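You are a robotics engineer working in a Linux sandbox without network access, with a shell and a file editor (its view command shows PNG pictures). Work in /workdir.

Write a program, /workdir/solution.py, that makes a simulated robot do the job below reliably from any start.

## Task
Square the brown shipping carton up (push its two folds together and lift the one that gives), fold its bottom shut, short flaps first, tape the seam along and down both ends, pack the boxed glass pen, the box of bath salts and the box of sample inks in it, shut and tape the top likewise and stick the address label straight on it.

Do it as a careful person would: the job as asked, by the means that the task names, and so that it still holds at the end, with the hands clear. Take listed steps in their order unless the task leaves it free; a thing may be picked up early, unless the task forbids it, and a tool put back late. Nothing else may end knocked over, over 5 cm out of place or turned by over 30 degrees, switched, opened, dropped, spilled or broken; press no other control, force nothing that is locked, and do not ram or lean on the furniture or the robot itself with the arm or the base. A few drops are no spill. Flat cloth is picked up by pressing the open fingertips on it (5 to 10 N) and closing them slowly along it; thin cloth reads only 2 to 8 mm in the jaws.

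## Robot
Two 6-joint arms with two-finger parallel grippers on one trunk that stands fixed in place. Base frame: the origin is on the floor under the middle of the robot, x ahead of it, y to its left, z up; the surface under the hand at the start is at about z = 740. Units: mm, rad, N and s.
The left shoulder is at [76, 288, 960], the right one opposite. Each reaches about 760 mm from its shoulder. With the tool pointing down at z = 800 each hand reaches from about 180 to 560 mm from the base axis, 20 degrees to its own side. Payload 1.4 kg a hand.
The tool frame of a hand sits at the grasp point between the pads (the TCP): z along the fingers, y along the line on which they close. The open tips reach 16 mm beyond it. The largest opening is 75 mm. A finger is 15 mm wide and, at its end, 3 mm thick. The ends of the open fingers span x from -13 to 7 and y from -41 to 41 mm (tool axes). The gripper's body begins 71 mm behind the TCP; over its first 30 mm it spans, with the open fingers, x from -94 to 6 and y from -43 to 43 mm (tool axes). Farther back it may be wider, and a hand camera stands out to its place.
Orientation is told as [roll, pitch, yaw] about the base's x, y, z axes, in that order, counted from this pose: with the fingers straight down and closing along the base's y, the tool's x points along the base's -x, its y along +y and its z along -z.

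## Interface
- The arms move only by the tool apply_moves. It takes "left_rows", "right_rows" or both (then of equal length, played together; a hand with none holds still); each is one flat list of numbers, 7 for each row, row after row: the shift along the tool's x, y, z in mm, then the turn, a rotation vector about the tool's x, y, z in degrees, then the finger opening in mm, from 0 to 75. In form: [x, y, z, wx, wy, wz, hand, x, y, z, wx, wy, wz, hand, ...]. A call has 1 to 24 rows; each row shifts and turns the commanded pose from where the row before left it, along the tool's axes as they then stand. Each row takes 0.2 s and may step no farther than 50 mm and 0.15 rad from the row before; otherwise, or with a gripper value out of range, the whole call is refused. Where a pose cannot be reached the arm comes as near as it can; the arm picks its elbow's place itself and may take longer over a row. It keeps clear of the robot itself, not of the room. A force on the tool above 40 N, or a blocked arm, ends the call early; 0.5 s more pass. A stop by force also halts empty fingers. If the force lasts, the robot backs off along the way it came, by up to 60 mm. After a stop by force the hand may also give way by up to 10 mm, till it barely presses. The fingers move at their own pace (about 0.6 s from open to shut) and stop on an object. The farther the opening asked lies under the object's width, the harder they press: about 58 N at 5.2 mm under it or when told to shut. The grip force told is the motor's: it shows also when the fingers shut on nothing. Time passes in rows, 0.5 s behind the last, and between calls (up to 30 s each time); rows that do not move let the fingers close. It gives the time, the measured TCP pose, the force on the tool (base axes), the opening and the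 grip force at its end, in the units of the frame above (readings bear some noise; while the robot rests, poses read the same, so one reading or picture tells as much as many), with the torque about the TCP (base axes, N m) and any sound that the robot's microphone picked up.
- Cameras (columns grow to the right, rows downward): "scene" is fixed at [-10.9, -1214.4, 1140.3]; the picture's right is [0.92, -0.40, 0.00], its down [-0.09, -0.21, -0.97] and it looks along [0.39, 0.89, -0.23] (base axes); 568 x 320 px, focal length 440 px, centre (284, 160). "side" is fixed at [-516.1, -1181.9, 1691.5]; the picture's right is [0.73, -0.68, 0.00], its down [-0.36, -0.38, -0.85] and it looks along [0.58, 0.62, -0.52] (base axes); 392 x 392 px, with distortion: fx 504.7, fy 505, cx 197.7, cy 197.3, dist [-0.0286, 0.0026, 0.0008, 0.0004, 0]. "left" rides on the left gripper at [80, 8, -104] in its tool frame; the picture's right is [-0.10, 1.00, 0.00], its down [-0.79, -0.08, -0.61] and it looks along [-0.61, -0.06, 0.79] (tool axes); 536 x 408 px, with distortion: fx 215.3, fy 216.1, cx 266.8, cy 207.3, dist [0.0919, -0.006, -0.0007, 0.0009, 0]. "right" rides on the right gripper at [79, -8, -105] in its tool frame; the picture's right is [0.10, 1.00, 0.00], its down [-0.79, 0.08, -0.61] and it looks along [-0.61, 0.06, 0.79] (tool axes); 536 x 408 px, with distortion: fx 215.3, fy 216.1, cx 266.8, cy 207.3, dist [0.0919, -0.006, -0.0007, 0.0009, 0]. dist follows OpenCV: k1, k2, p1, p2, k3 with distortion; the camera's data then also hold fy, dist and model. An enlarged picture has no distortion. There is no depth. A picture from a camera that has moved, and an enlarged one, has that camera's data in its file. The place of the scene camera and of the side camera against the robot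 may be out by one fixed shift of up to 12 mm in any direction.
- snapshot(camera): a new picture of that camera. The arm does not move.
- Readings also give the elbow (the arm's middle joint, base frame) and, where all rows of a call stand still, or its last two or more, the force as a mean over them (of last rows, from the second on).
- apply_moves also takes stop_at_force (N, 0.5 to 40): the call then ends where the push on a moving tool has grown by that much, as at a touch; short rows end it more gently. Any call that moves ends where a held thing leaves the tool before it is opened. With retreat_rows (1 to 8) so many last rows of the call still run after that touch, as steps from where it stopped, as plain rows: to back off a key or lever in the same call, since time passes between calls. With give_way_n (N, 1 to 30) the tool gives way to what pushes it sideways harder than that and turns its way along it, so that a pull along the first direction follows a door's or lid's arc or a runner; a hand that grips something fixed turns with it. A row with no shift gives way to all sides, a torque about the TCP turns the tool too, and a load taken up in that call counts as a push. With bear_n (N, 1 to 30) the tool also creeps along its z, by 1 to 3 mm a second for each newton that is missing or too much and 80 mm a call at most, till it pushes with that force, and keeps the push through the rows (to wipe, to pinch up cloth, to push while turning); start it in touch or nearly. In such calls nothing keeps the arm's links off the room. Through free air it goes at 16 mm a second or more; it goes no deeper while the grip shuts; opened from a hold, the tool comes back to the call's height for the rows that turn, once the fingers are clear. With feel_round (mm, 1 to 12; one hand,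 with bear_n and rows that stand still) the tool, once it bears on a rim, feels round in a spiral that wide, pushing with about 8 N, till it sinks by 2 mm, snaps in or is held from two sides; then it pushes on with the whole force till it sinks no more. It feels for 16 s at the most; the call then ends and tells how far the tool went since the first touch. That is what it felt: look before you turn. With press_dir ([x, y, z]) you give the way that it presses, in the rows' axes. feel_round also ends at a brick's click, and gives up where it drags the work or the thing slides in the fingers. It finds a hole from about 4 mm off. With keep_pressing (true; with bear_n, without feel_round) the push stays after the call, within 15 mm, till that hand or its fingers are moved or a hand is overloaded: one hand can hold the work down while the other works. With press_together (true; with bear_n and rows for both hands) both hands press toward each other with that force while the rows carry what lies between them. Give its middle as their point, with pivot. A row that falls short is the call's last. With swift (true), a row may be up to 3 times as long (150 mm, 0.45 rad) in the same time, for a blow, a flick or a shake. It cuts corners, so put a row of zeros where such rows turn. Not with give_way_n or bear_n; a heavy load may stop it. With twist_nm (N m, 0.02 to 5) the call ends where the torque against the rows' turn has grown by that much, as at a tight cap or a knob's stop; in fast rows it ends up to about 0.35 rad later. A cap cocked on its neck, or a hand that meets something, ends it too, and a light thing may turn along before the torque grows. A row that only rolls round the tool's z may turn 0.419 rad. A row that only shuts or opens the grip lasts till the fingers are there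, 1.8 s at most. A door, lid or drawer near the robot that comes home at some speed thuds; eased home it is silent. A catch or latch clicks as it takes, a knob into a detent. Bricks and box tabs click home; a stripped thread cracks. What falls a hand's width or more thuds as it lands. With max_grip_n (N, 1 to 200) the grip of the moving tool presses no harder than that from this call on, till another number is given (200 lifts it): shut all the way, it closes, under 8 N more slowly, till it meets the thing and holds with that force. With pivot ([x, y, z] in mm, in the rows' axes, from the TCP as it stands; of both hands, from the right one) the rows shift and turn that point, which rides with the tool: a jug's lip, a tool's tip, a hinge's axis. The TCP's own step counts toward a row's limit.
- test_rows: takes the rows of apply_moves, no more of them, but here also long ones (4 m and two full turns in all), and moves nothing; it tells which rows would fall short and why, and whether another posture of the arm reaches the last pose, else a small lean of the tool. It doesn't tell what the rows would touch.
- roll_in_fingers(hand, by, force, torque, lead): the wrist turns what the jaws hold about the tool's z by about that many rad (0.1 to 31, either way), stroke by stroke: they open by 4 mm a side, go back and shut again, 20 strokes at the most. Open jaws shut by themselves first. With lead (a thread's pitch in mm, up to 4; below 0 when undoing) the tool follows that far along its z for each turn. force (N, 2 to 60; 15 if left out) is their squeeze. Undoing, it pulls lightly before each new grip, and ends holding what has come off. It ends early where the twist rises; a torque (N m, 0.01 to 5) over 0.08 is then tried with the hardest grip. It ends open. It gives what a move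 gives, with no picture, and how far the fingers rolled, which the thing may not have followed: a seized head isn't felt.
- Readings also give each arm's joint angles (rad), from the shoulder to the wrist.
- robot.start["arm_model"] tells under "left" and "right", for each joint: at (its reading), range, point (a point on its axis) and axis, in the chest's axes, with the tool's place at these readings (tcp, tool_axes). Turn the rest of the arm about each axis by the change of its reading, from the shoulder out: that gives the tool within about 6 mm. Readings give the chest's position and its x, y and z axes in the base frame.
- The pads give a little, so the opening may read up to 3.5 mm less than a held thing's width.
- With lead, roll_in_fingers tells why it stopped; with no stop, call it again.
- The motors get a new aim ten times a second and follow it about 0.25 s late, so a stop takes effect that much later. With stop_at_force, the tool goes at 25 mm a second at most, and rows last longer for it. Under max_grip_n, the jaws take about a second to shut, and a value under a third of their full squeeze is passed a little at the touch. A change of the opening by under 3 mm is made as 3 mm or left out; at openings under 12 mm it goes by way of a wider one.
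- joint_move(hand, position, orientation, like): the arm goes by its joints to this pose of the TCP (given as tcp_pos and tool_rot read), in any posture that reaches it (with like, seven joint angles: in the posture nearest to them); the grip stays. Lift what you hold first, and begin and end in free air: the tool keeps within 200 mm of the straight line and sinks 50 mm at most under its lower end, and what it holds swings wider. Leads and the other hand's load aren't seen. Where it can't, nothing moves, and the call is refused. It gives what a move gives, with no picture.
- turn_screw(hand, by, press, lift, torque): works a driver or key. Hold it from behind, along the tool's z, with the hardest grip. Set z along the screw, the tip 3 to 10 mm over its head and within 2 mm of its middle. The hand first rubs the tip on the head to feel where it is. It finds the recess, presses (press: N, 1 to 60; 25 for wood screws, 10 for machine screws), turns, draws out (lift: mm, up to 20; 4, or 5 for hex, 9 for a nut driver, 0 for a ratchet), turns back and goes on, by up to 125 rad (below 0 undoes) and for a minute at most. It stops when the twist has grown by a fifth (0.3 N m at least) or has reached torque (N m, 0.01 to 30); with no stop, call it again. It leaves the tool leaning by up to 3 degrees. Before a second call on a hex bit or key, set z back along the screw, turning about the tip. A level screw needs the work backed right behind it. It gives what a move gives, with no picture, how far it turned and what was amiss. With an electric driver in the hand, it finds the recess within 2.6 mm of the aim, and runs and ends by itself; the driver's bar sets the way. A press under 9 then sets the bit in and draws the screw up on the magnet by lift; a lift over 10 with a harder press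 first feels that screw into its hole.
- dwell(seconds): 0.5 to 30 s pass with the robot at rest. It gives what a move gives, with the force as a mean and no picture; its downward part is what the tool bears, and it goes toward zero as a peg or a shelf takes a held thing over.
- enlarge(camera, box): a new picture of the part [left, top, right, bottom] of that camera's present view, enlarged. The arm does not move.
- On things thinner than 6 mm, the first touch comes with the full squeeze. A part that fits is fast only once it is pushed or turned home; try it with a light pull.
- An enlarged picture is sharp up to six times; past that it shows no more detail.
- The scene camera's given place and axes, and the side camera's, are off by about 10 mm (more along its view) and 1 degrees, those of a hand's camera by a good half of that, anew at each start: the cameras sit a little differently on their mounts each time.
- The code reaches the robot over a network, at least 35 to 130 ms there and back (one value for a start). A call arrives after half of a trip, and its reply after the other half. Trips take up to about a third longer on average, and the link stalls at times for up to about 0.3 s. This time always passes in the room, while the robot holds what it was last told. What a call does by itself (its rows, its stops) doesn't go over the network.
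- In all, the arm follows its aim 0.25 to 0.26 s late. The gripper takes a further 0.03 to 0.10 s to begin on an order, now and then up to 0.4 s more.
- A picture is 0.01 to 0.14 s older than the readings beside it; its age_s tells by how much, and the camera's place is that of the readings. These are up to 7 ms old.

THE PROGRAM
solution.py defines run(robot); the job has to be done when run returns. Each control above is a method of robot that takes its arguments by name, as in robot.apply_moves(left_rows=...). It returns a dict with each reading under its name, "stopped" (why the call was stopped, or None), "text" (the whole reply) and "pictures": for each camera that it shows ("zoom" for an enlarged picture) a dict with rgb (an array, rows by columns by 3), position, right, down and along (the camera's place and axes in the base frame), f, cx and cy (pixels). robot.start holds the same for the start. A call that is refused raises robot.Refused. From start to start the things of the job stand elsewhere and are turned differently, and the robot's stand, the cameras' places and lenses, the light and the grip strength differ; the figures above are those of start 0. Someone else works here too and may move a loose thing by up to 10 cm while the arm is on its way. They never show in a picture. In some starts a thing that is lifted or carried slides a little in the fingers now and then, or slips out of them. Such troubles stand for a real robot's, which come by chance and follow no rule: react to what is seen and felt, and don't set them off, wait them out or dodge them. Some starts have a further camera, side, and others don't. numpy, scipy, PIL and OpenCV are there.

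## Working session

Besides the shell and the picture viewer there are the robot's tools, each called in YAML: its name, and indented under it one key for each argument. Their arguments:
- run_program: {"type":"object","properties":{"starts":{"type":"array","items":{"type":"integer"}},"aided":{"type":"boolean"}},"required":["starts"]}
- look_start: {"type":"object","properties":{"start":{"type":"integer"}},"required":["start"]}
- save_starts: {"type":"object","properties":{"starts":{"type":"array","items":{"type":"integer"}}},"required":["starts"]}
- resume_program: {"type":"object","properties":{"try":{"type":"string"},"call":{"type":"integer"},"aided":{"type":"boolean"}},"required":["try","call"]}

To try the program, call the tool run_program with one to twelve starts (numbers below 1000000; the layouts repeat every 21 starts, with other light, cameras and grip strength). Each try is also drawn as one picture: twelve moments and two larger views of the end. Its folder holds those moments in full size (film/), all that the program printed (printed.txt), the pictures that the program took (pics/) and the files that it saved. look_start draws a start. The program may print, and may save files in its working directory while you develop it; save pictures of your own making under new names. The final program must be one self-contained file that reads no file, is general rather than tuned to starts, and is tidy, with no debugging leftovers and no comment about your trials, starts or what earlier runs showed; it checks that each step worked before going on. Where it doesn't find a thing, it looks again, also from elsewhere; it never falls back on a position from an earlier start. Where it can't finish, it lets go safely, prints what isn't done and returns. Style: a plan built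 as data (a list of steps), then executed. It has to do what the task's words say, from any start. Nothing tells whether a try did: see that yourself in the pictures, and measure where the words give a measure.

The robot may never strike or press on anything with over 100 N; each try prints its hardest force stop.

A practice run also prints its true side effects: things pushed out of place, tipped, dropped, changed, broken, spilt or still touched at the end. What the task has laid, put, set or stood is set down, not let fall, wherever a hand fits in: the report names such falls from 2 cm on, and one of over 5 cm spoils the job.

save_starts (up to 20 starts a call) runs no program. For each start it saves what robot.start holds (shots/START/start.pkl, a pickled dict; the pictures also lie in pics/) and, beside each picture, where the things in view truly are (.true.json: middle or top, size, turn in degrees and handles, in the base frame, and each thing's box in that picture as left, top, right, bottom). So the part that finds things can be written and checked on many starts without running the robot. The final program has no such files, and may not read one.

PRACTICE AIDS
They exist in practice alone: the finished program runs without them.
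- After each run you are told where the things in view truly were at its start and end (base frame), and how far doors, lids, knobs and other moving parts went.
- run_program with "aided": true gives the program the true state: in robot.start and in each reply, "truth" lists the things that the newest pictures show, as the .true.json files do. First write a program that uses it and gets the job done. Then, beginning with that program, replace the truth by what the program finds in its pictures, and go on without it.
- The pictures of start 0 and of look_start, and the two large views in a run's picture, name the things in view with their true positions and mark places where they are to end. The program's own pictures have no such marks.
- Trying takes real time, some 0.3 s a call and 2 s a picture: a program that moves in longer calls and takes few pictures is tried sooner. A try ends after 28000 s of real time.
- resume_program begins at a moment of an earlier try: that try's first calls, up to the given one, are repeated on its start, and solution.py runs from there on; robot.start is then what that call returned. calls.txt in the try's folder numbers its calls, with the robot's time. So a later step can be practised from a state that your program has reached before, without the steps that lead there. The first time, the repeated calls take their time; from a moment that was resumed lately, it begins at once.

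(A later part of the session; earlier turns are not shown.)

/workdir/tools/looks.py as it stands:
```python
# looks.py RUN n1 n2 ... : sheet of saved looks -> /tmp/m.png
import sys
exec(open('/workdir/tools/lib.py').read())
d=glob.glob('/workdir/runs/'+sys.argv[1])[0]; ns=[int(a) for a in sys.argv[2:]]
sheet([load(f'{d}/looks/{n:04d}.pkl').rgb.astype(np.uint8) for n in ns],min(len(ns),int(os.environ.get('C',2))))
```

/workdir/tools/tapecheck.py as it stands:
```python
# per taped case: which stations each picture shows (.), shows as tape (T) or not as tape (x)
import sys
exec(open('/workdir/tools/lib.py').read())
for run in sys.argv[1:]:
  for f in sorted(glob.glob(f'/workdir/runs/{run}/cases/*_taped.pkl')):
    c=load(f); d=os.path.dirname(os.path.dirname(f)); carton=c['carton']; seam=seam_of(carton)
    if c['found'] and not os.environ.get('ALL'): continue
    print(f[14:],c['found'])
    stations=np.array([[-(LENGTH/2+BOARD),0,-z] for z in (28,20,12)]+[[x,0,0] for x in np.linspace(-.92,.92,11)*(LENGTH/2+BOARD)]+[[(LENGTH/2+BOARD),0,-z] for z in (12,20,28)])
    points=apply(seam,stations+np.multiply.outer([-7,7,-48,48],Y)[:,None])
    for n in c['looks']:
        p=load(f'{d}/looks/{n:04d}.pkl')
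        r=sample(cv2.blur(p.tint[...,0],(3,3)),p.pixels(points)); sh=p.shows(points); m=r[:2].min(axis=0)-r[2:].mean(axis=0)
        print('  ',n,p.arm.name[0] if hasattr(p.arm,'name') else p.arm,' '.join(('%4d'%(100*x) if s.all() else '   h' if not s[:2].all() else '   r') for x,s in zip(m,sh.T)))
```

run_program:
  starts: [200,201,214,215,216,217]
  aided: true

```text
start 200: the program ran to its end; ended at 1868 s after 1141 calls; force stops 0; side effects: none; picture: runs/106_start200/film.png
truly, at the start (base frame, mm): brown shipping carton middle [471.0, -138.0, 742.0], turned -80.0 degrees; boxed glass pen middle [401.0, 271.0, 756.0], turned 113.0 degrees; brown shipping carton inside top [422.0, -146.0, 818.0], turned -80.0 degrees; box of bath salts middle [511.0, 205.0, 760.0], turned -92.0 degrees; box of sample inks middle [597.0, 73.0, 762.0], turned 161.0 degrees; address label middle [604.0, 196.0, 815.0], turned -94.0 degrees; brown shipping carton left bottom flap middle [376.0, -113.0, 748.0], turned to 0.0 degrees (shut 90.0, open 0.0); brown shipping carton front bottom flap middle [379.0, -153.0, 742.0], turned to 0.0 degrees (shut 90.0, open 0.0); brown shipping carton left wall middle [465.0, -98.0, 748.0], turned to 2.0 degrees (shut 90.0, open 0.0); brown shipping carton back bottom flap middle [403.0, -301.0, 751.0], turned to 0.0 degrees (shut 90.0, open 0.0); brown shipping carton left top flap middle [553.0, -83.0, 748.0], turned to 0.0 degrees (shut 90.0, open 0.0); brown shipping carton front top flap middle [564.0, -122.0, 742.0], turned to 0.0 degrees (shut 90.0, open 0.0); brown shipping carton back wall middle [496.0, -286.0, 751.0], turned to 178.0 degrees (shut 90.0, open 0.0); brown shipping carton right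 bottom flap middle [414.0, -340.0, 744.0], turned to -0.0 degrees (shut 90.0, open 0.0); brown shipping carton right wall middle [503.0, -326.0, 744.0], turned to 2.0 degrees (shut 90.0, open 0.0); brown shipping carton back top flap middle [589.0, -270.0, 751.0], turned to 0.0 degrees (shut 90.0, open 0.0)
truly, at the end (base frame, mm): brown shipping carton middle [508.0, -114.0, 797.0], turned -48.0 degrees; boxed glass pen middle [489.0, -135.0, 764.0], turned 132.0 degrees; brown shipping carton inside top [451.0, -165.0, 748.0], turned -48.0 degrees; box of bath salts middle [444.0, -179.0, 767.0], turned -48.0 degrees; box of sample inks middle [430.0, -181.0, 810.0], turned 41.0 degrees; address label middle [425.0, -183.0, 855.0], turned -139.0 degrees; brown shipping carton back top flap middle [420.0, -189.0, 853.0], turned to 90.4 degrees (shut 90.0, open 0.0); brown shipping carton back wall middle [392.0, -215.0, 797.0], turned to 89.2 degrees (shut 90.0, open 0.0); brown shipping carton right top flap middle [503.0, -223.0, 848.0], turned to 92.4 degrees (shut 90.0, open 0.0); brown shipping carton left top flap middle [397.0, -106.0, 848.0], turned to 91.0 degrees (shut 90.0, open 0.0); brown shipping carton right wall middle [528.0, -252.0, 797.0], turned to 90.8 degrees (shut 90.0, open 0.0); brown shipping carton front top flap middle [479.0, -140.0, 853.0], turned to 90.3 degrees (shut 90.0, open 0.0); brown shipping carton back bottom flap middle [420.0, -189.0, 742.0], turned to 90.0 degrees (shut 90.0, open 0.0); brown shipping carton right bottom flap middle [503.0, -223.0, 745.0], turned to 89.7 degrees (shut 90.0, open 0.0); brown shipping carton left wall middle [372.0, -77.0, 797.0], turned to 90.8 degrees (shut 90.0, open 0.0); brown shipping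 carton left bottom flap middle [397.0, -106.0, 745.0], turned to 89.7 degrees (shut 90.0, open 0.0)
truly, parts that move: brown shipping carton left bottom flap turns from 90 (shut) to 0 (open) degrees: 0 at the start, 0 to 143.9 on the way, 89.7 at the end; brown shipping carton front bottom flap turns from 90 (shut) to 0 (open) degrees: 0 at the start, 0 to 90.5 on the way, 90 at the end; brown shipping carton left wall turns from 90 (shut) to 0 (open) degrees: 2 at the start, 2 to 135 on the way, 90.8 at the end; brown shipping carton back bottom flap turns from 90 (shut) to 0 (open) degrees: 0 at the start, 0 to 90.4 on the way, 90 at the end; brown shipping carton left top flap turns from 90 (shut) to 0 (open) degrees: 0 at the start, 0 to 149.9 on the way, 91 at the end; brown shipping carton front top flap turns from 90 (shut) to 0 (open) degrees: 0 at the start, -0.5 to 90.5 on the way, 90.3 at the end; brown shipping carton back wall turns from 90 (shut) to 0 (open) degrees: 178 at the start, 45 to 178 on the way, 89.2 at the end; brown shipping carton right bottom flap turns from 90 (shut) to 0 (open) degrees: -0 at the start, -0 to 154.8 on the way, 89.7 at the end
Done.

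start 201: the program ran to its end; ended at 1584 s after 969 calls; force stops 0; side effects: none; picture: runs/106_start201/film.png
truly, at the start (base frame, mm): brown shipping carton middle [494.0, -207.0, 742.0], turned -93.0 degrees; boxed glass pen middle [276.0, 72.0, 756.0], turned 97.0 degrees; brown shipping carton inside top [445.0, -204.0, 818.0], turned -93.0 degrees; box of bath salts middle [398.0, 168.0, 760.0], turned 151.0 degrees; box of sample inks middle [358.0, -44.0, 762.0], turned -83.0 degrees; address label middle [593.0, 19.0, 815.0], turned -90.0 degrees; brown shipping carton front bottom flap middle [400.0, -201.0, 742.0], turned to 0.0 degrees (shut 90.0, open 0.0); brown shipping carton left bottom flap middle [407.0, -162.0, 748.0], turned to 0.0 degrees (shut 90.0, open 0.0); brown shipping carton back bottom flap middle [392.0, -351.0, 751.0], turned to 0.0 degrees (shut 90.0, open 0.0); brown shipping carton left wall middle [496.0, -167.0, 748.0], turned to 2.0 degrees (shut 90.0, open 0.0); brown shipping carton right bottom flap middle [394.0, -391.0, 744.0], turned to -0.0 degrees (shut 90.0, open 0.0); brown shipping carton back wall middle [486.0, -356.0, 751.0], turned to 178.0 degrees (shut 90.0, open 0.0); brown shipping carton right wall middle [484.0, -397.0, 744.0], turned to 2.0 degrees (shut 90.0, open 0.0); label feeder middle [619.0, 18.0, 777.0], turned -90.0 degrees; brown shipping carton left top flap middle [586.0, -172.0, 748.0], turned to 0.0 degrees (shut 90.0, open 0.0); brown shipping carton front top flap middle [588.0, -212.0, 742.0], turned to 0.0 degrees (shut 90.0, open 0.0)
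truly, at the end (base frame, mm): brown shipping carton middle [497.0, -125.0, 797.0], turned -51.0 degrees; boxed glass pen middle [470.0, -143.0, 764.0], turned -52.0 degrees; brown shipping carton inside top [438.0, -174.0, 748.0], turned -51.0 degrees; box of bath salts middle [424.0, -185.0, 767.0], turned -51.0 degrees; box of sample inks middle [426.0, -186.0, 810.0], turned 39.0 degrees; address label middle [408.0, -188.0, 855.0], turned -140.0 degrees; brown shipping carton back top flap middle [407.0, -198.0, 853.0], turned to 90.3 degrees (shut 90.0, open 0.0); brown shipping carton back wall middle [378.0, -222.0, 797.0], turned to 89.8 degrees (shut 90.0, open 0.0); brown shipping carton right top flap middle [487.0, -234.0, 849.0], turned to 90.0 degrees (shut 90.0, open 0.0); brown shipping carton left top flap middle [387.0, -113.0, 848.0], turned to 91.1 degrees (shut 90.0, open 0.0); brown shipping carton right wall middle [511.0, -264.0, 797.0], turned to 90.2 degrees (shut 90.0, open 0.0); brown shipping carton front top flap middle [467.0, -149.0, 853.0], turned to 90.3 degrees (shut 90.0, open 0.0); brown shipping carton back bottom flap middle [407.0, -198.0, 742.0], turned to 90.0 degrees (shut 90.0, open 0.0); brown shipping carton right bottom flap middle [487.0, -234.0, 745.0], turned to 89.7 degrees (shut 90.0, open 0.0); brown shipping carton left wall middle [363.0, -83.0, 797.0], turned to 90.2 degrees (shut 90.0, open 0.0); brown shipping carton left bottom flap middle [387.0, -113.0, 745.0], turned to 89.7 degrees (shut 90.0, open 0.0)
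truly, parts that move: brown shipping carton front bottom flap turns from 90 (shut) to 0 (open) degrees: 0 at the start, 0 to 90.3 on the way, 90 at the end; brown shipping carton left bottom flap turns from 90 (shut) to 0 (open) degrees: 0 at the start, 0 to 143.9 on the way, 89.7 at the end; brown shipping carton back bottom flap turns from 90 (shut) to 0 (open) degrees: 0 at the start, 0 to 90.3 on the way, 90 at the end; brown shipping carton left wall turns from 90 (shut) to 0 (open) degrees: 2 at the start, 2 to 135 on the way, 90.2 at the end; brown shipping carton right bottom flap turns from 90 (shut) to 0 (open) degrees: -0 at the start, -0 to 143 on the way, 89.7 at the end; brown shipping carton back wall turns from 90 (shut) to 0 (open) degrees: 178 at the start, 45 to 178 on the way, 89.8 at the end; brown shipping carton right wall turns from 90 (shut) to 0 (open) degrees: 2 at the start, 2 to 135 on the way, 90.2 at the end; brown shipping carton left top flap turns from 90 (shut) to 0 (open) degrees: 0 at the start, 0 to 150.4 on the way, 91.1 at the end
Done.

start 214: the program ran to its end; ended at 1614 s after 979 calls; force stops 0; side effects: none; picture: runs/106_start214/film.png
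truly, at the start (base frame, mm): brown shipping carton middle [353.0, -154.0, 742.0], turned -77.0 degrees; boxed glass pen middle [313.0, 116.0, 756.0], turned 73.0 degrees; brown shipping carton inside top [305.0, -165.0, 818.0], turned -77.0 degrees; box of bath salts middle [478.0, 219.0, 760.0], turned -14.0 degrees; box of sample inks middle [436.0, 91.0, 762.0], turned -161.0 degrees; address label middle [581.0, 65.0, 815.0], turned -85.0 degrees; brown shipping carton left wall middle [344.0, -115.0, 748.0], turned to 2.0 degrees (shut 90.0, open 0.0); brown shipping carton front bottom flap middle [262.0, -175.0, 742.0], turned to 0.0 degrees (shut 90.0, open 0.0); brown shipping carton left bottom flap middle [257.0, -135.0, 748.0], turned to 0.0 degrees (shut 90.0, open 0.0); brown shipping carton back wall middle [386.0, -301.0, 751.0], turned to 178.0 degrees (shut 90.0, open 0.0); brown shipping carton front top flap middle [445.0, -134.0, 742.0], turned to 0.0 degrees (shut 90.0, open 0.0); brown shipping carton left top flap middle [432.0, -95.0, 748.0], turned to 0.0 degrees (shut 90.0, open 0.0); brown shipping carton back bottom flap middle [295.0, -321.0, 751.0], turned to 0.0 degrees (shut 90.0, open 0.0); brown shipping carton back top flap middle [478.0, -280.0, 751.0], turned to 0.0 degrees (shut 90.0, open 0.0); label feeder middle [607.0, 67.0, 777.0], turned -85.0 degrees
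truly, at the end (base frame, mm): brown shipping carton middle [507.0, -117.0, 797.0], turned -47.0 degrees; boxed glass pen middle [482.0, -136.0, 764.0], turned 133.0 degrees; brown shipping carton inside top [450.0, -169.0, 748.0], turned -47.0 degrees; box of bath salts middle [438.0, -181.0, 767.0], turned 133.0 degrees; box of sample inks middle [436.0, -180.0, 810.0], turned -138.0 degrees; address label middle [421.0, -183.0, 855.0], turned -138.0 degrees; brown shipping carton back top flap middle [421.0, -194.0, 853.0], turned to 90.3 degrees (shut 90.0, open 0.0); brown shipping carton back wall middle [393.0, -220.0, 797.0], turned to 89.4 degrees (shut 90.0, open 0.0); brown shipping carton right top flap middle [504.0, -226.0, 849.0], turned to 90.8 degrees (shut 90.0, open 0.0); brown shipping carton left top flap middle [396.0, -111.0, 849.0], turned to 90.0 degrees (shut 90.0, open 0.0); brown shipping carton right wall middle [529.0, -254.0, 797.0], turned to 90.6 degrees (shut 90.0, open 0.0); brown shipping carton front top flap middle [479.0, -143.0, 853.0], turned to 90.2 degrees (shut 90.0, open 0.0); brown shipping carton back bottom flap middle [421.0, -194.0, 742.0], turned to 90.0 degrees (shut 90.0, open 0.0); brown shipping carton left wall middle [370.0, -83.0, 797.0], turned to 90.6 degrees (shut 90.0, open 0.0); red tape gun middle [533.0, -562.0, 769.0], turned 25.0 degrees; brown shipping carton left bottom flap middle [396.0, -111.0, 745.0], turned to 89.7 degrees (shut 90.0, open 0.0)
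truly, parts that move: brown shipping carton left wall turns from 90 (shut) to 0 (open) degrees: 2 at the start, 2 to 135 on the way, 90.6 at the end; brown shipping carton front bottom flap turns from 90 (shut) to 0 (open) degrees: 0 at the start, 0 to 90.4 on the way, 90 at the end; brown shipping carton left bottom flap turns from 90 (shut) to 0 (open) degrees: 0 at the start, 0 to 144.1 on the way, 89.7 at the end; brown shipping carton back wall turns from 90 (shut) to 0 (open) degrees: 178 at the start, 45 to 178 on the way, 89.4 at the end; brown shipping carton front top flap turns from 90 (shut) to 0 (open) degrees: 0 at the start, -0.6 to 90.4 on the way, 90.2 at the end; brown shipping carton left top flap turns from 90 (shut) to 0 (open) degrees: 0 at the start, 0 to 144.9 on the way, 90 at the end; brown shipping carton back bottom flap turns from 90 (shut) to 0 (open) degrees: 0 at the start, 0 to 90.3 on the way, 90 at the end; brown shipping carton back top flap turns from 90 (shut) to 0 (open) degrees: 0 at the start, 0 to 90.4 on the way, 90.3 at the end
Done.

start 215: the program ran to its end; ended at 1674 s after 1051 calls; force stops 0; side effects: none; picture: runs/106_start215/film.png
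truly, at the start (base frame, mm): brown shipping carton middle [441.0, -193.0, 742.0], turned -90.0 degrees; boxed glass pen middle [455.0, 187.0, 756.0], turned 81.0 degrees; brown shipping carton inside top [391.0, -193.0, 818.0], turned -90.0 degrees; box of bath salts middle [607.0, 89.0, 760.0], turned 140.0 degrees; box of sample inks middle [484.0, -17.0, 762.0], turned 144.0 degrees; address label middle [646.0, -72.0, 815.0], turned -80.0 degrees; brown shipping carton left bottom flap middle [351.0, -153.0, 748.0], turned to 0.0 degrees (shut 90.0, open 0.0); brown shipping carton front bottom flap middle [347.0, -193.0, 742.0], turned to 0.0 degrees (shut 90.0, open 0.0); brown shipping carton left wall middle [441.0, -153.0, 748.0], turned to 2.0 degrees (shut 90.0, open 0.0); brown shipping carton back bottom flap middle [346.0, -343.0, 751.0], turned to 0.0 degrees (shut 90.0, open 0.0); brown shipping carton right bottom flap middle [350.0, -383.0, 744.0], turned to -0.0 degrees (shut 90.0, open 0.0); brown shipping carton back wall middle [440.0, -343.0, 751.0], turned to 178.0 degrees (shut 90.0, open 0.0); brown shipping carton left top flap middle [531.0, -153.0, 748.0], turned to 0.0 degrees (shut 90.0, open 0.0); brown shipping carton front top flap middle [534.0, -194.0, 742.0], turned to 0.0 degrees (shut 90.0, open 0.0); brown shipping carton right wall middle [440.0, -383.0, 744.0], turned to 2.0 degrees (shut 90.0, open 0.0); brown shipping carton back top flap middle [534.0, -343.0, 751.0], turned to 0.0 degrees (shut 90.0, open 0.0)
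truly, at the end (base frame, mm): brown shipping carton middle [506.0, -124.0, 797.0], turned -51.0 degrees; boxed glass pen middle [483.0, -139.0, 764.0], turned -52.0 degrees; brown shipping carton inside top [446.0, -172.0, 748.0], turned -51.0 degrees; box of bath salts middle [435.0, -178.0, 767.0], turned -50.0 degrees; box of sample inks middle [433.0, -186.0, 810.0], turned -140.0 degrees; address label middle [419.0, -188.0, 855.0], turned -139.0 degrees; brown shipping carton back top flap middle [416.0, -197.0, 853.0], turned to 90.3 degrees (shut 90.0, open 0.0); brown shipping carton back wall middle [387.0, -221.0, 797.0], turned to 90.3 degrees (shut 90.0, open 0.0); brown shipping carton right top flap middle [496.0, -233.0, 849.0], turned to 90.5 degrees (shut 90.0, open 0.0); brown shipping carton left top flap middle [397.0, -111.0, 849.0], turned to 90.0 degrees (shut 90.0, open 0.0); brown shipping carton right wall middle [520.0, -263.0, 797.0], turned to 89.7 degrees (shut 90.0, open 0.0); brown shipping carton front top flap middle [476.0, -148.0, 853.0], turned to 90.2 degrees (shut 90.0, open 0.0); brown shipping carton back bottom flap middle [416.0, -197.0, 742.0], turned to 90.0 degrees (shut 90.0, open 0.0); brown shipping carton left wall middle [372.0, -82.0, 797.0], turned to 89.7 degrees (shut 90.0, open 0.0); brown shipping carton left bottom flap middle [397.0, -111.0, 745.0], turned to 89.7 degrees (shut 90.0, open 0.0); brown shipping carton front bottom flap middle [476.0, -148.0, 742.0], turned to 90.0 degrees (shut 90.0, open 0.0)
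truly, parts that move: brown shipping carton left bottom flap turns from 90 (shut) to 0 (open) degrees: 0 at the start, 0 to 145.8 on the way, 89.7 at the end; brown shipping carton front bottom flap turns from 90 (shut) to 0 (open) degrees: 0 at the start, -0.2 to 90.3 on the way, 90 at the end; brown shipping carton left wall turns from 90 (shut) to 0 (open) degrees: 2 at the start, 2 to 135 on the way, 89.7 at the end; brown shipping carton back bottom flap turns from 90 (shut) to 0 (open) degrees: 0 at the start, -0.1 to 90.3 on the way, 90 at the end; brown shipping carton right bottom flap turns from 90 (shut) to 0 (open) degrees: -0 at the start, -0 to 146.4 on the way, 89.7 at the end; brown shipping carton back wall turns from 90 (shut) to 0 (open) degrees: 178 at the start, 45 to 178 on the way, 90.3 at the end; brown shipping carton left top flap turns from 90 (shut) to 0 (open) degrees: 0 at the start, 0 to 141.9 on the way, 90 at the end; brown shipping carton front top flap turns from 90 (shut) to 0 (open) degrees: 0 at the start, -0.6 to 90.3 on the way, 90.2 at the end
tape the top: the tape does not stick
Done.

start 216: the program ran to its end; ended at 1587 s after 930 calls; force stops 0; side effects: none; picture: runs/106_start216/film.png
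truly, at the start (base frame, mm): brown shipping carton middle [482.0, -117.0, 742.0], turned -86.0 degrees; boxed glass pen middle [393.0, 162.0, 756.0], turned -112.0 degrees; brown shipping carton inside top [432.0, -120.0, 818.0], turned -86.0 degrees; box of bath salts middle [511.0, 323.0, 760.0], turned -104.0 degrees; box of sample inks middle [547.0, 114.0, 762.0], turned -52.0 degrees; address label middle [663.0, 167.0, 815.0], turned -115.0 degrees; brown shipping carton front bottom flap middle [388.0, -123.0, 742.0], turned to 0.0 degrees (shut 90.0, open 0.0); brown shipping carton left bottom flap middle [389.0, -83.0, 748.0], turned to 0.0 degrees (shut 90.0, open 0.0); brown shipping carton back bottom flap middle [398.0, -273.0, 751.0], turned to 0.0 degrees (shut 90.0, open 0.0); brown shipping carton left wall middle [479.0, -77.0, 748.0], turned to 2.0 degrees (shut 90.0, open 0.0); brown shipping carton right bottom flap middle [405.0, -313.0, 744.0], turned to -0.0 degrees (shut 90.0, open 0.0); brown shipping carton back wall middle [492.0, -266.0, 751.0], turned to 178.0 degrees (shut 90.0, open 0.0); brown shipping carton right wall middle [495.0, -307.0, 744.0], turned to 2.0 degrees (shut 90.0, open 0.0); brown shipping carton left top flap middle [568.0, -71.0, 748.0], turned to 0.0 degrees (shut 90.0, open 0.0); brown shipping carton front top flap middle [575.0, -110.0, 742.0], turned to 0.0 degrees (shut 90.0, open 0.0); brown shipping carton back top flap middle [585.0, -260.0, 751.0], turned to 0.0 degrees (shut 90.0, open 0.0)
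truly, at the end (base frame, mm): brown shipping carton middle [518.0, -116.0, 797.0], turned -49.0 degrees; brown shipping carton inside top [460.0, -166.0, 748.0], turned -49.0 degrees; box of bath salts middle [446.0, -179.0, 767.0], turned -49.0 degrees; box of sample inks middle [445.0, -179.0, 810.0], turned 41.0 degrees; address label middle [433.0, -185.0, 855.0], turned -139.0 degrees; brown shipping carton back top flap middle [429.0, -190.0, 853.0], turned to 90.3 degrees (shut 90.0, open 0.0); brown shipping carton back wall middle [401.0, -215.0, 797.0], turned to 89.3 degrees (shut 90.0, open 0.0); brown shipping carton right top flap middle [511.0, -224.0, 849.0], turned to 90.0 degrees (shut 90.0, open 0.0); brown shipping carton left top flap middle [407.0, -106.0, 849.0], turned to 90.0 degrees (shut 90.0, open 0.0); brown shipping carton right wall middle [536.0, -254.0, 797.0], turned to 90.7 degrees (shut 90.0, open 0.0); brown shipping carton front top flap middle [489.0, -141.0, 853.0], turned to 90.2 degrees (shut 90.0, open 0.0); brown shipping carton back bottom flap middle [429.0, -190.0, 742.0], turned to 90.0 degrees (shut 90.0, open 0.0); brown shipping carton left wall middle [382.0, -77.0, 797.0], turned to 90.7 degrees (shut 90.0, open 0.0); brown shipping carton left bottom flap middle [407.0, -106.0, 745.0], turned to 89.7 degrees (shut 90.0, open 0.0); red tape gun middle [562.0, -531.0, 769.0], turned 0.0 degrees; brown shipping carton front bottom flap middle [489.0, -141.0, 742.0], turned to 90.0 degrees (shut 90.0, open 0.0)
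truly, parts that move: brown shipping carton front bottom flap turns from 90 (shut) to 0 (open) degrees: 0 at the start, 0 to 90.3 on the way, 90 at the end; brown shipping carton left bottom flap turns from 90 (shut) to 0 (open) degrees: 0 at the start, 0 to 146 on the way, 89.7 at the end; brown shipping carton back bottom flap turns from 90 (shut) to 0 (open) degrees: 0 at the start, 0 to 90.1 on the way, 90 at the end; brown shipping carton left wall turns from 90 (shut) to 0 (open) degrees: 2 at the start, 2 to 135 on the way, 90.7 at the end; brown shipping carton right bottom flap turns from 90 (shut) to 0 (open) degrees: -0 at the start, -0 to 147.7 on the way, 89.7 at the end; brown shipping carton back wall turns from 90 (shut) to 0 (open) degrees: 178 at the start, 45 to 178 on the way, 89.3 at the end; brown shipping carton right wall turns from 90 (shut) to 0 (open) degrees: 2 at the start, 2 to 135 on the way, 90.7 at the end; brown shipping carton left top flap turns from 90 (shut) to 0 (open) degrees: 0 at the start, 0 to 148.2 on the way, 90 at the end
Done.

start 217: the program ran to its end; ended at 1630 s after 1010 calls; force stops 0; side effects: none; picture: runs/106_start217/film.png
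truly, at the start (base frame, mm): brown shipping carton middle [513.0, -252.0, 742.0], turned -68.0 degrees; boxed glass pen middle [379.0, 36.0, 756.0], turned -112.0 degrees; brown shipping carton inside top [467.0, -270.0, 818.0], turned -68.0 degrees; box of bath salts middle [510.0, -34.0, 760.0], turned 12.0 degrees; box of sample inks middle [633.0, 122.0, 762.0], turned 91.0 degrees; address label middle [616.0, -28.0, 815.0], turned -89.0 degrees; brown shipping carton left bottom flap middle [414.0, -249.0, 748.0], turned to 0.0 degrees (shut 90.0, open 0.0); brown shipping carton front bottom flap middle [426.0, -287.0, 742.0], turned to 0.0 degrees (shut 90.0, open 0.0); brown shipping carton left wall middle [498.0, -214.0, 748.0], turned to 2.0 degrees (shut 90.0, open 0.0); brown shipping carton left top flap middle [581.0, -180.0, 748.0], turned to 0.0 degrees (shut 90.0, open 0.0); brown shipping carton back bottom flap middle [483.0, -426.0, 751.0], turned to 0.0 degrees (shut 90.0, open 0.0); label feeder middle [642.0, -27.0, 777.0], turned -89.0 degrees; brown shipping carton front top flap middle [600.0, -216.0, 742.0], turned to 0.0 degrees (shut 90.0, open 0.0); brown shipping carton back wall middle [570.0, -390.0, 751.0], turned to 178.0 degrees (shut 90.0, open 0.0); brown shipping carton right bottom flap middle [502.0, -462.0, 744.0], turned to -0.0 degrees (shut 90.0, open 0.0)
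truly, at the end (base frame, mm): brown shipping carton middle [503.0, -119.0, 797.0], turned -48.0 degrees; boxed glass pen middle [480.0, -139.0, 764.0], turned -48.0 degrees; brown shipping carton inside top [446.0, -170.0, 748.0], turned -48.0 degrees; box of bath salts middle [432.0, -178.0, 767.0], turned 132.0 degrees; box of sample inks middle [433.0, -183.0, 810.0], turned -137.0 degrees; address label middle [419.0, -183.0, 855.0], turned -137.0 degrees; brown shipping carton back top flap middle [417.0, -196.0, 853.0], turned to 90.2 degrees (shut 90.0, open 0.0); brown shipping carton back wall middle [389.0, -221.0, 797.0], turned to 90.2 degrees (shut 90.0, open 0.0); brown shipping carton right top flap middle [498.0, -229.0, 849.0], turned to 90.0 degrees (shut 90.0, open 0.0); brown shipping carton left top flap middle [393.0, -111.0, 849.0], turned to 90.6 degrees (shut 90.0, open 0.0); brown shipping carton right wall middle [524.0, -257.0, 797.0], turned to 89.8 degrees (shut 90.0, open 0.0); brown shipping carton front top flap middle [474.0, -144.0, 853.0], turned to 90.3 degrees (shut 90.0, open 0.0); brown shipping carton back bottom flap middle [417.0, -196.0, 742.0], turned to 90.0 degrees (shut 90.0, open 0.0); brown shipping carton left wall middle [368.0, -83.0, 797.0], turned to 89.8 degrees (shut 90.0, open 0.0); brown shipping carton left bottom flap middle [393.0, -111.0, 745.0], turned to 89.7 degrees (shut 90.0, open 0.0); brown shipping carton front bottom flap middle [474.0, -144.0, 742.0], turned to 90.0 degrees (shut 90.0, open 0.0)
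truly, parts that move: brown shipping carton left bottom flap turns from 90 (shut) to 0 (open) degrees: 0 at the start, 0 to 146.3 on the way, 89.7 at the end; brown shipping carton front bottom flap turns from 90 (shut) to 0 (open) degrees: 0 at the start, 0 to 90.3 on the way, 90 at the end; brown shipping carton left wall turns from 90 (shut) to 0 (open) degrees: 2 at the start, 2 to 135 on the way, 89.8 at the end; brown shipping carton left top flap turns from 90 (shut) to 0 (open) degrees: 0 at the start, 0 to 149.8 on the way, 90.6 at the end; brown shipping carton back bottom flap turns from 90 (shut) to 0 (open) degrees: 0 at the start, 0 to 90.3 on the way, 90 at the end; brown shipping carton front top flap turns from 90 (shut) to 0 (open) degrees: 0 at the start, -0.1 to 90.3 on the way, 90.3 at the end; brown shipping carton back wall turns from 90 (shut) to 0 (open) degrees: 178 at the start, 45 to 178 on the way, 90.2 at the end; brown shipping carton right bottom flap turns from 90 (shut) to 0 (open) degrees: -0 at the start, -0 to 148.5 on the way, 89.7 at the end
move the goods out of the way: a hand has lost what it held
move the goods out of the way: the hand has missed the inks
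Done.
```

```bash
cd /workdir && grep -H "PRINT\|AID\|IMPATIENT\|FAILED\|taped\|true.*BAD" runs/106_*/log.txt | cut -c6-200; ALL=1 python3 tools/tapecheck.py '106_*' | cut -c1-110
```

```text
106_start200/log.txt:379 688s   true [435.1, -166.7, 44.3] up-1.00 c90.8 [90,93,90,91] [2,0,0,0] BAD
106_start200/log.txt:395 710s   taped False
106_start200/log.txt:479 842s   taped True
106_start200/log.txt:947 1558s   taped False
106_start200/log.txt:1030 1700s   taped True
106_start200/log.txt:1141 1868s PRINT Done.
106_start201/log.txt:443 774s   taped True
106_start201/log.txt:860 1421s   taped True
106_start201/log.txt:969 1584s PRINT Done.
106_start214/log.txt:445 787s   taped True
106_start214/log.txt:868 1436s   taped True
106_start214/log.txt:979 1614s PRINT Done.
106_start215/log.txt:204 386s   true [413.8, -206.8, 1.9] up0.00 c92.2 [0,0,0,0] [0,0,0,1] BAD
106_start215/log.txt:426 728s   taped True
106_start215/log.txt:797 1293s PRINT tape the top: the tape does not stick @ tape>tape>stick
106_start215/log.txt:837 1350s   taped False
106_start215/log.txt:943 1515s   taped True
106_start215/log.txt:1051 1674s PRINT Done.
106_start216/log.txt:399 717s   taped True
106_start216/log.txt:833 1426s   taped True
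106_start216/log.txt:930 1587s PRINT Done.
106_start217/log.txt:68 161s PRINT move the goods out of the way: a hand has lost what it held @ clear_goods>move_goods>move>take>straight>play
106_start217/log.txt:146 259s PRINT move the goods out of the way: the hand has missed the inks @ clear_goods>move_goods>move>take
106_start217/log.txt:486 831s   taped True
106_start217/log.txt:903 1477s   taped True
106_start217/log.txt:1010 1630s PRINT Done.
106_start200/cases/0395_taped.pkl False
   383 left    0   -1    0   19   18   17   17   16   17   16   15   15   14   21   14   15   15
   385 left    0    0    0   18   18   17   18   17   17   16   16   15   15   17   14   15   15
   387 left    0   -1    0   14   13   11   11    r    r    r    r    r    r    r    r    r    r
   389 left    0    0   -1   17   14   12   12   11    r    h    h    h    h    h    h    h    h
   392 right    h    h    h    h    h    h    h    h    r   16   18   16   17   16   -6   -5   -5
   393 right    h    h    h    h    h    h    h    h    r   17   17   16   16   16   -6   -5   -6
   395 right    h    h    h    h    h    h    h    h    h    h    h    h    r    r   18   16   17
106_start200/cases/0479_taped.pkl True
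   473 left   22   22   24   19   18   19   18   16   17   17   17   15   14   20   15   14   15
   476 right    h    h    h    h    h    h    h    h    r   17   16   16   17   16   -7   -6   -6
   477 right    h    h    h    h    h    h    h    h    r   16   17   17   16   17   -7   -5   -6
   479 right    r    h    h    h    h    h    h    h    h    h    h    h    r    r   17   16   16
106_start200/cases/0947_taped.pkl False
   931 left    0    0    0   -1    0    0    0   -1    0    0   -1   13   14   20   15   16   16
   933 left   -1    0    0    0   -1   -1    0   -1    0    0    0   12   15   19   15   16   13
   935 left    0    0    0    0    0   -1   -1    0    0    0    h    h    h    h    h    h    h
   937 left    0    0   -2    0    0   -1   -1    0    0   -1   -1    9   12   15   13   10    0
   941 right    r    r    r    r    r    h    h    h    0    0   -2   15   16   16   21   20   19
   943 right    r    r    r    r    r    r    r    r   -2   -2   -1   21   21    h    h    h    h
   945 right    0    0    0    0    r    r    0    0   -1   -1    0   19   17   17    r    r    r
   947 right    0    0    0    0    0    0    0    0    0    0    0    r    r    h    h    h    h
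106_start200/cases/1030_taped.pkl True
   1026 left   23   22   23   16   13   11    8    6    6    6    4    5    4    5    4   -1   -3
   1030 right    h    h    h    h    h    h    h    h    h    h    h    h   20   16   20   20   21
106_start201/cases/0443_taped.pkl True
   439 left   22   22   25   21   21   20   19   19   19   19   19   18   18   19   18   17   18
   443 right    h    h    h    h    h    h    h    r    r    r    r    r    r    r   16   17   16
106_start201/cases/0860_taped.pkl True
   856 left   12   14   16   21   20   20   20   19   19   19   19   18   18   24   18   18   19
   860 right    h    h    h    h    h    h    h    h    h    h    h   20    r    r   18   19   19
106_start214/cases/0445_taped.pkl True
   439 left   11   13   14   16   18   19   19   19   18   18   17   17   16   22   15   16   16
   442 right    h    h    h    h    h    h    h    h    h   16   15   16   15   15    0   -9  -10
   443 right    h    h    h    h    h    h    h    h    h   16   16   16   14   15   -1   -8  -10
   445 right    h    h    h    h    h    h    h    h    h    h    h   11   10   11   14   13   10
106_start214/cases/0868_taped.pkl True
   864 left    9   11   12   16   18   18   18   17   16   15   15   14   13   14   13   13   15
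   868 right   -1   15   19   19   19   19   21   20   21   20   21    r    r   20   16   14   14
106_start215/cases/0426_taped.pkl True
   421 left   16   16   17   19   19   19   20   20   19   19   18   19   18   18   18   19    9
   424 right    h    h    h    h    h    h    h    h    h   18   18   18   18   18   -8   -8   -7
   426 right   19   19   19   20   19   19   19   20   20   21    r    r    h   22   19   18   18
106_start215/cases/0837_taped.pkl False
   821 left    0   -1    0    2    6   -4   -4   -7    8    5    0    r    r    r    r    r    r
   823 left    0   -2    0    3    4    1   -9 -135  -60  -15    1    h    h    h    h    r    0
   825 left    0    0    0    1    3   -1   -1    0    r    r    r    r    r    r    h    h    h
   827 left    0   -1    0    2    5    2   -4 -138  -63  -20    h    h    h    h    h    h    h
   831 right    h    h    h    h    h    h    h    h    r    r   -1   -3    4    2    0    0    0
   833 right    h    h    h    h    h    h    h    0   -5   -3   -4   -5    2    0   -1    0    0
   835 right    r    r    h    h    h    h    h    h    h    h    3    2    2    1   -1   -1   -1
   837 right    h    h    h    h    h    h    h    h   -6   -3   -4   -4    3    0    0   -1    0
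106_start215/cases/0943_taped.pkl True
   939 left   18   18   20   20   20   19   20   20   20   19   19   19   18   22   18   19   19
   943 right    h    h    h    h    h    h    h    h    h    h    h   19    r    r   19   19   19
106_start216/cases/0399_taped.pkl True
   395 left   22   22   22   19   18   18   17   17   16   16   15   14   13   17   13   14   14
   399 right    h    h    h    h    h    h    h    h    h    h    r    r    r    r   21   21   20
106_start216/cases/0833_taped.pkl True
   829 left   22   22   23   20   17   16   15   14   13    r    r    r    r    r    r    r    r
   833 right    h    h    h    h    h    h    h    h    h   18   18   17   18   21   20   20   20
106_start217/cases/0486_taped.pkl True
   480 left   26   25   25   21   20   20   20   19   19   19   18   18   18   20   18   18   18
   483 right    h    h    h    h    h    h    h    h    r   20   19   19   19   20   -3   -9   -8
   484 right    h    h    h    h    h    h    h    h    r   20   20   19   19   20   -3   -8   -8
   486 right    r    r    h    h    h    h    h    h    h    h   16   17   17   19   15   15   14
106_start217/cases/0903_taped.pkl True
   897 left   16   17   20   22   20    r   20   19   19   20   19   18   17   21   18   18   18
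   899 left    r    r    r   20   20   20    r   20   20   20   20   19   19   24   19   19   19
   903 right    h    h    h    h    h    h    h    h    h    h    h   19   17   18   20   20   20
```

```bash
cd /workdir && C=3 python3 tools/looks.py 106_start200 383 392 395 931 941 1026 && cp /tmp/m.png /tmp/m1.png && grep -n "STEP 12\|STEP 19\|taped" runs/106_start200/log.txt && sed -n '/STEP 12 /,/taped False/p' runs/106_start200/log.txt | cut -c1-190
```

```text
156:296 561s STEP 12 tape the bottom
196:395 710s   taped False
238:479 842s   taped True
408:846 1406s STEP 19 tape the top
446:947 1558s   taped False
484:1030 1700s   taped True
296 561s STEP 12 tape the bottom
303 576s   relook 0 tape gun [ 387.8 -686.4] 26 err [ 1.  -9.5  3.6] 0.8 tilt 0 BAD
309 580s   relook 1 tape gun [ 385.2 -687.1] 25 err [-1.6 -9.1  4.2] 0.7 tilt 0 BAD
320 590s   grasp0 tape gun [ 2.4 -0.9 -0. ] [-0.1 -1.7  0.3] w 22.0 true-old [-2.8 11.  -2.9] 0
322 592s   grasp tape gun [-0.6 -0.4 -0.2] [-0.1 -0.8  0.2] w 22.0 true-old [-2.9 10.5 -5.6] 1
325 600s   grasp tape gun [ 2.6 -1.3  6.9] [0.  1.  0.1] w 22.0 true-old [ 0.   0.3 -7.7] 95
331 609s   . arrived l[ 0.3 -2.1  2.6] r[ 1.1 -0.6 13.1] | [438.3, -166.9, 42.9] up-1.00 c91.0 [53,94,53,88] [1,0,2,0]
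334 614s   . roller [138.5, -52.0, 90.0, 0.0, 0.0] [144.2, 5.3, -41.3] l[-3.2  7.3 -4.2] r[ 1.9  0.8 11.8] | [436.4, -168.7, 43.1] up-1.00 c90.8 [90,94,90,90] [3,0,0,0]
337 617s   . roller [130.5, -52.0, 90.0, 0.0, 0.0] [138.2, 4.2, -42.7] l[-2.2  6.2 -3.5] r[ 2.8 -2.5 10.3] | [436.4, -168.7, 43.1] up-1.00 c90.8 [90,94,90,90] [3,0,0,0]
338 620s   >>  ['heard: rip']
338 620s   . roller [130.5, -44.0, 90.0, -5.0, 0.0] [128.8, 3.4, -38.8] l[-2.2  6.2 -3.5] r[0.  1.8 5.3] | [436.4, -168.7, 43.1] up-1.00 c90.8 [90,94,90,91] [2,0,0,0]
339 622s   >>  ['heard: rip']
339 622s   . roller [130.5, -14.0, 90.0, -5.0, 0.0] [128.0, 3.4, -8.8] l[-2.2  6.2 -3.5] r[0.3 2.6 5.1] | [436.4, -168.7, 43.1] up-1.00 c90.8 [90,94,90,91] [2,0,0,0]
340 622s   . roller [130.5, -4.0, 90.0, -5.0, 0.0] [128.0, 3.4, 1.0] l[-2.2  6.2 -3.5] r[-0.5  2.8  5.1] | [436.4, -168.7, 43.1] up-1.00 c90.8 [90,94,90,91] [2,0,0,0]
341 623s   >>  ['heard: rip']
341 623s   . roller [130.5, 0.0, 90.0, -5.0, 0.0] [121.3, 5.1, 11.6] l[-2.2  6.2 -3.5] r[-2.9  5.6 11.3] | [436.4, -168.7, 43.1] up-1.00 c90.8 [90,94,90,91] [2,0,0,0]
342 624s   >>  ['heard: rip']
342 624s   . roller [130.5, 4.0, 90.0, -5.0, 0.0] [73.5, 0.5, 16.7] l[-2.2  6.2 -3.8] r[-20.5  27.    6.4] | [436.4, -168.7, 43.1] up-1.00 c90.8 [90,94,90,91] [2,0,0,0]
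343 627s   >>  ['heard: rip']
343 627s   . roller [50.0, 12.0, 70.0, -0.9, -6.0] [47.1, 3.6, 16.5] l[-2.2  6.2 -3.8] r[-1.   1.9  4.9] | [436.4, -168.7, 43.1] up-1.00 c90.8 [90,94,90,91] [2,0,0,0]
347 638s   >>  ['heard: rip, rip, rip, rip']
347 638s   . roller [-100.0, 12.0, 36.0, -0.9, -6.0] [-105.0, 4.7, 16.7] l[-1.4  0.1 -0.2] r[-1.1  2.2  7.6] | [432.1, -165.6, 43.1] up-1.00 c90.8 [90,94,90,91] [2,0,1,0]
352 644s   . arrived l[-0.2  0.1  1.7] r[-1.9  2.9  7.1] | [432.2, -165.6, 43.1] up-1.00 c90.8 [90,94,90,91] [2,0,1,0]
353 647s   >>  ['heard: rip']
353 647s   . braced l[ 0.9 -1.  -4.2] r[-1.9  2.9  7.1] | [435.4, -167.7, 43.1] up-1.00 c90.8 [90,94,90,91] [2,0,0,0]
354 648s   . roller [-108.0, 12.0, 36.0, -1.8, -4.5] [-119.5, 9.6, 16.1] l[ 1.6 -0.3 -4.2] r[-2.8  6.   9.6] | [435.5, -167.6, 43.0] up-1.00 c90.8 [90,94,90,91] [2,0,0,0]
355 649s   . roller [-113.0, 12.0, 36.0, -1.8, -4.5] [-138.5, 10.0, -0.7] l[ 2.3 -0.3 -4.2] r[-6.3 11.4 -1. ] | [435.9, -167.7, 43.1] up-1.00 c90.8 [90,94,90,91] [2,0,0,0]
356 650s   . roller [-130.5, -8.0, 36.0, 1.0, 0.0] [-136.2, 5.5, -2.2] l[ 2.1  0.6 -4.8] r[ 0.2  1.3 10.8] | [436.3, -167.0, 43.7] up-1.00 c90.8 [90,93,90,91] [2,0,0,0]
357 651s   . roller [-130.5, -14.0, 36.0, 1.0, 0.0] [-135.9, 6.1, -8.1] l[ 2.1  0.6 -4.8] r[ 1.   1.6 10.8] | [436.3, -167.0, 43.7] up-1.00 c90.8 [90,93,90,91] [2,0,0,0]
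358 653s   . roller [-130.5, -24.0, 36.0, 5.0, 0.0] [-131.8, 4.5, -13.8] l[ 2.1  0.6 -4.8] r[ 2.  -1.1 13.8] | [436.3, -167.0, 43.7] up-1.00 c90.8 [90,93,90,91] [2,0,0,0]
359 655s   >>  ['heard: snap, rip']
359 655s   . roller [-130.5, -48.0, 36.0, 5.0, 0.0] [-132.8, 4.3, -39.2] l[ 2.1  0.6 -4.8] r[ 1.4 -0.4 12.5] | [436.3, -167.0, 43.7] up-1.00 c90.8 [90,93,90,91] [2,0,0,0]
360 656s   . roller [-130.5, -48.0, 46.0, 3.0, 0.0] [-134.2, 4.5, -40.6] l[ 2.1  0.6 -4.8] r[ 0.2  0.7 10. ] | [436.3, -167.0, 43.7] up-1.00 c90.8 [90,93,90,91] [2,0,0,0]
361 657s   >>  ['heard: snap']
361 657s   . roller [-132.4, -48.0, 52.0, 3.0, 0.0] [-136.0, 5.0, -39.5] l[ 2.1  0.6 -4.8] r[-0.5  1.1 10.1] | [436.3, -167.0, 43.7] up-1.00 c90.8 [90,93,90,91] [2,0,0,0]
362 659s   . roller [-140.4, -48.0, 52.0, 0.0, 0.0] [-141.8, 1.7, -43.3] l[ 2.1  0.6 -4.8] r[-0.  -0.5  5.8] | [436.3, -167.0, 43.7] up-1.00 c90.8 [90,93,90,91] [2,0,0,0]
369 674s   grasp tape gun [ 0.6 -0.2 -0.8] [-0.   0.9  0.3] w 22.0 true-old [-3.5  8.4 -1.8] 3
375 681s   relook 1 tape gun [ 389.2 -683.4] 25 err [-0.4 -8.8  4. ] 0.7 tilt 0 
379 688s   seen [435.3, -167.9, 44.4] up-1.00 c90.9 [52,93,50,86] [3,1,1,0] cpu1
379 688s   true [435.1, -166.7, 44.3] up-1.00 c90.8 [90,93,90,91] [2,0,0,0] BAD
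395 710s   taped False
```

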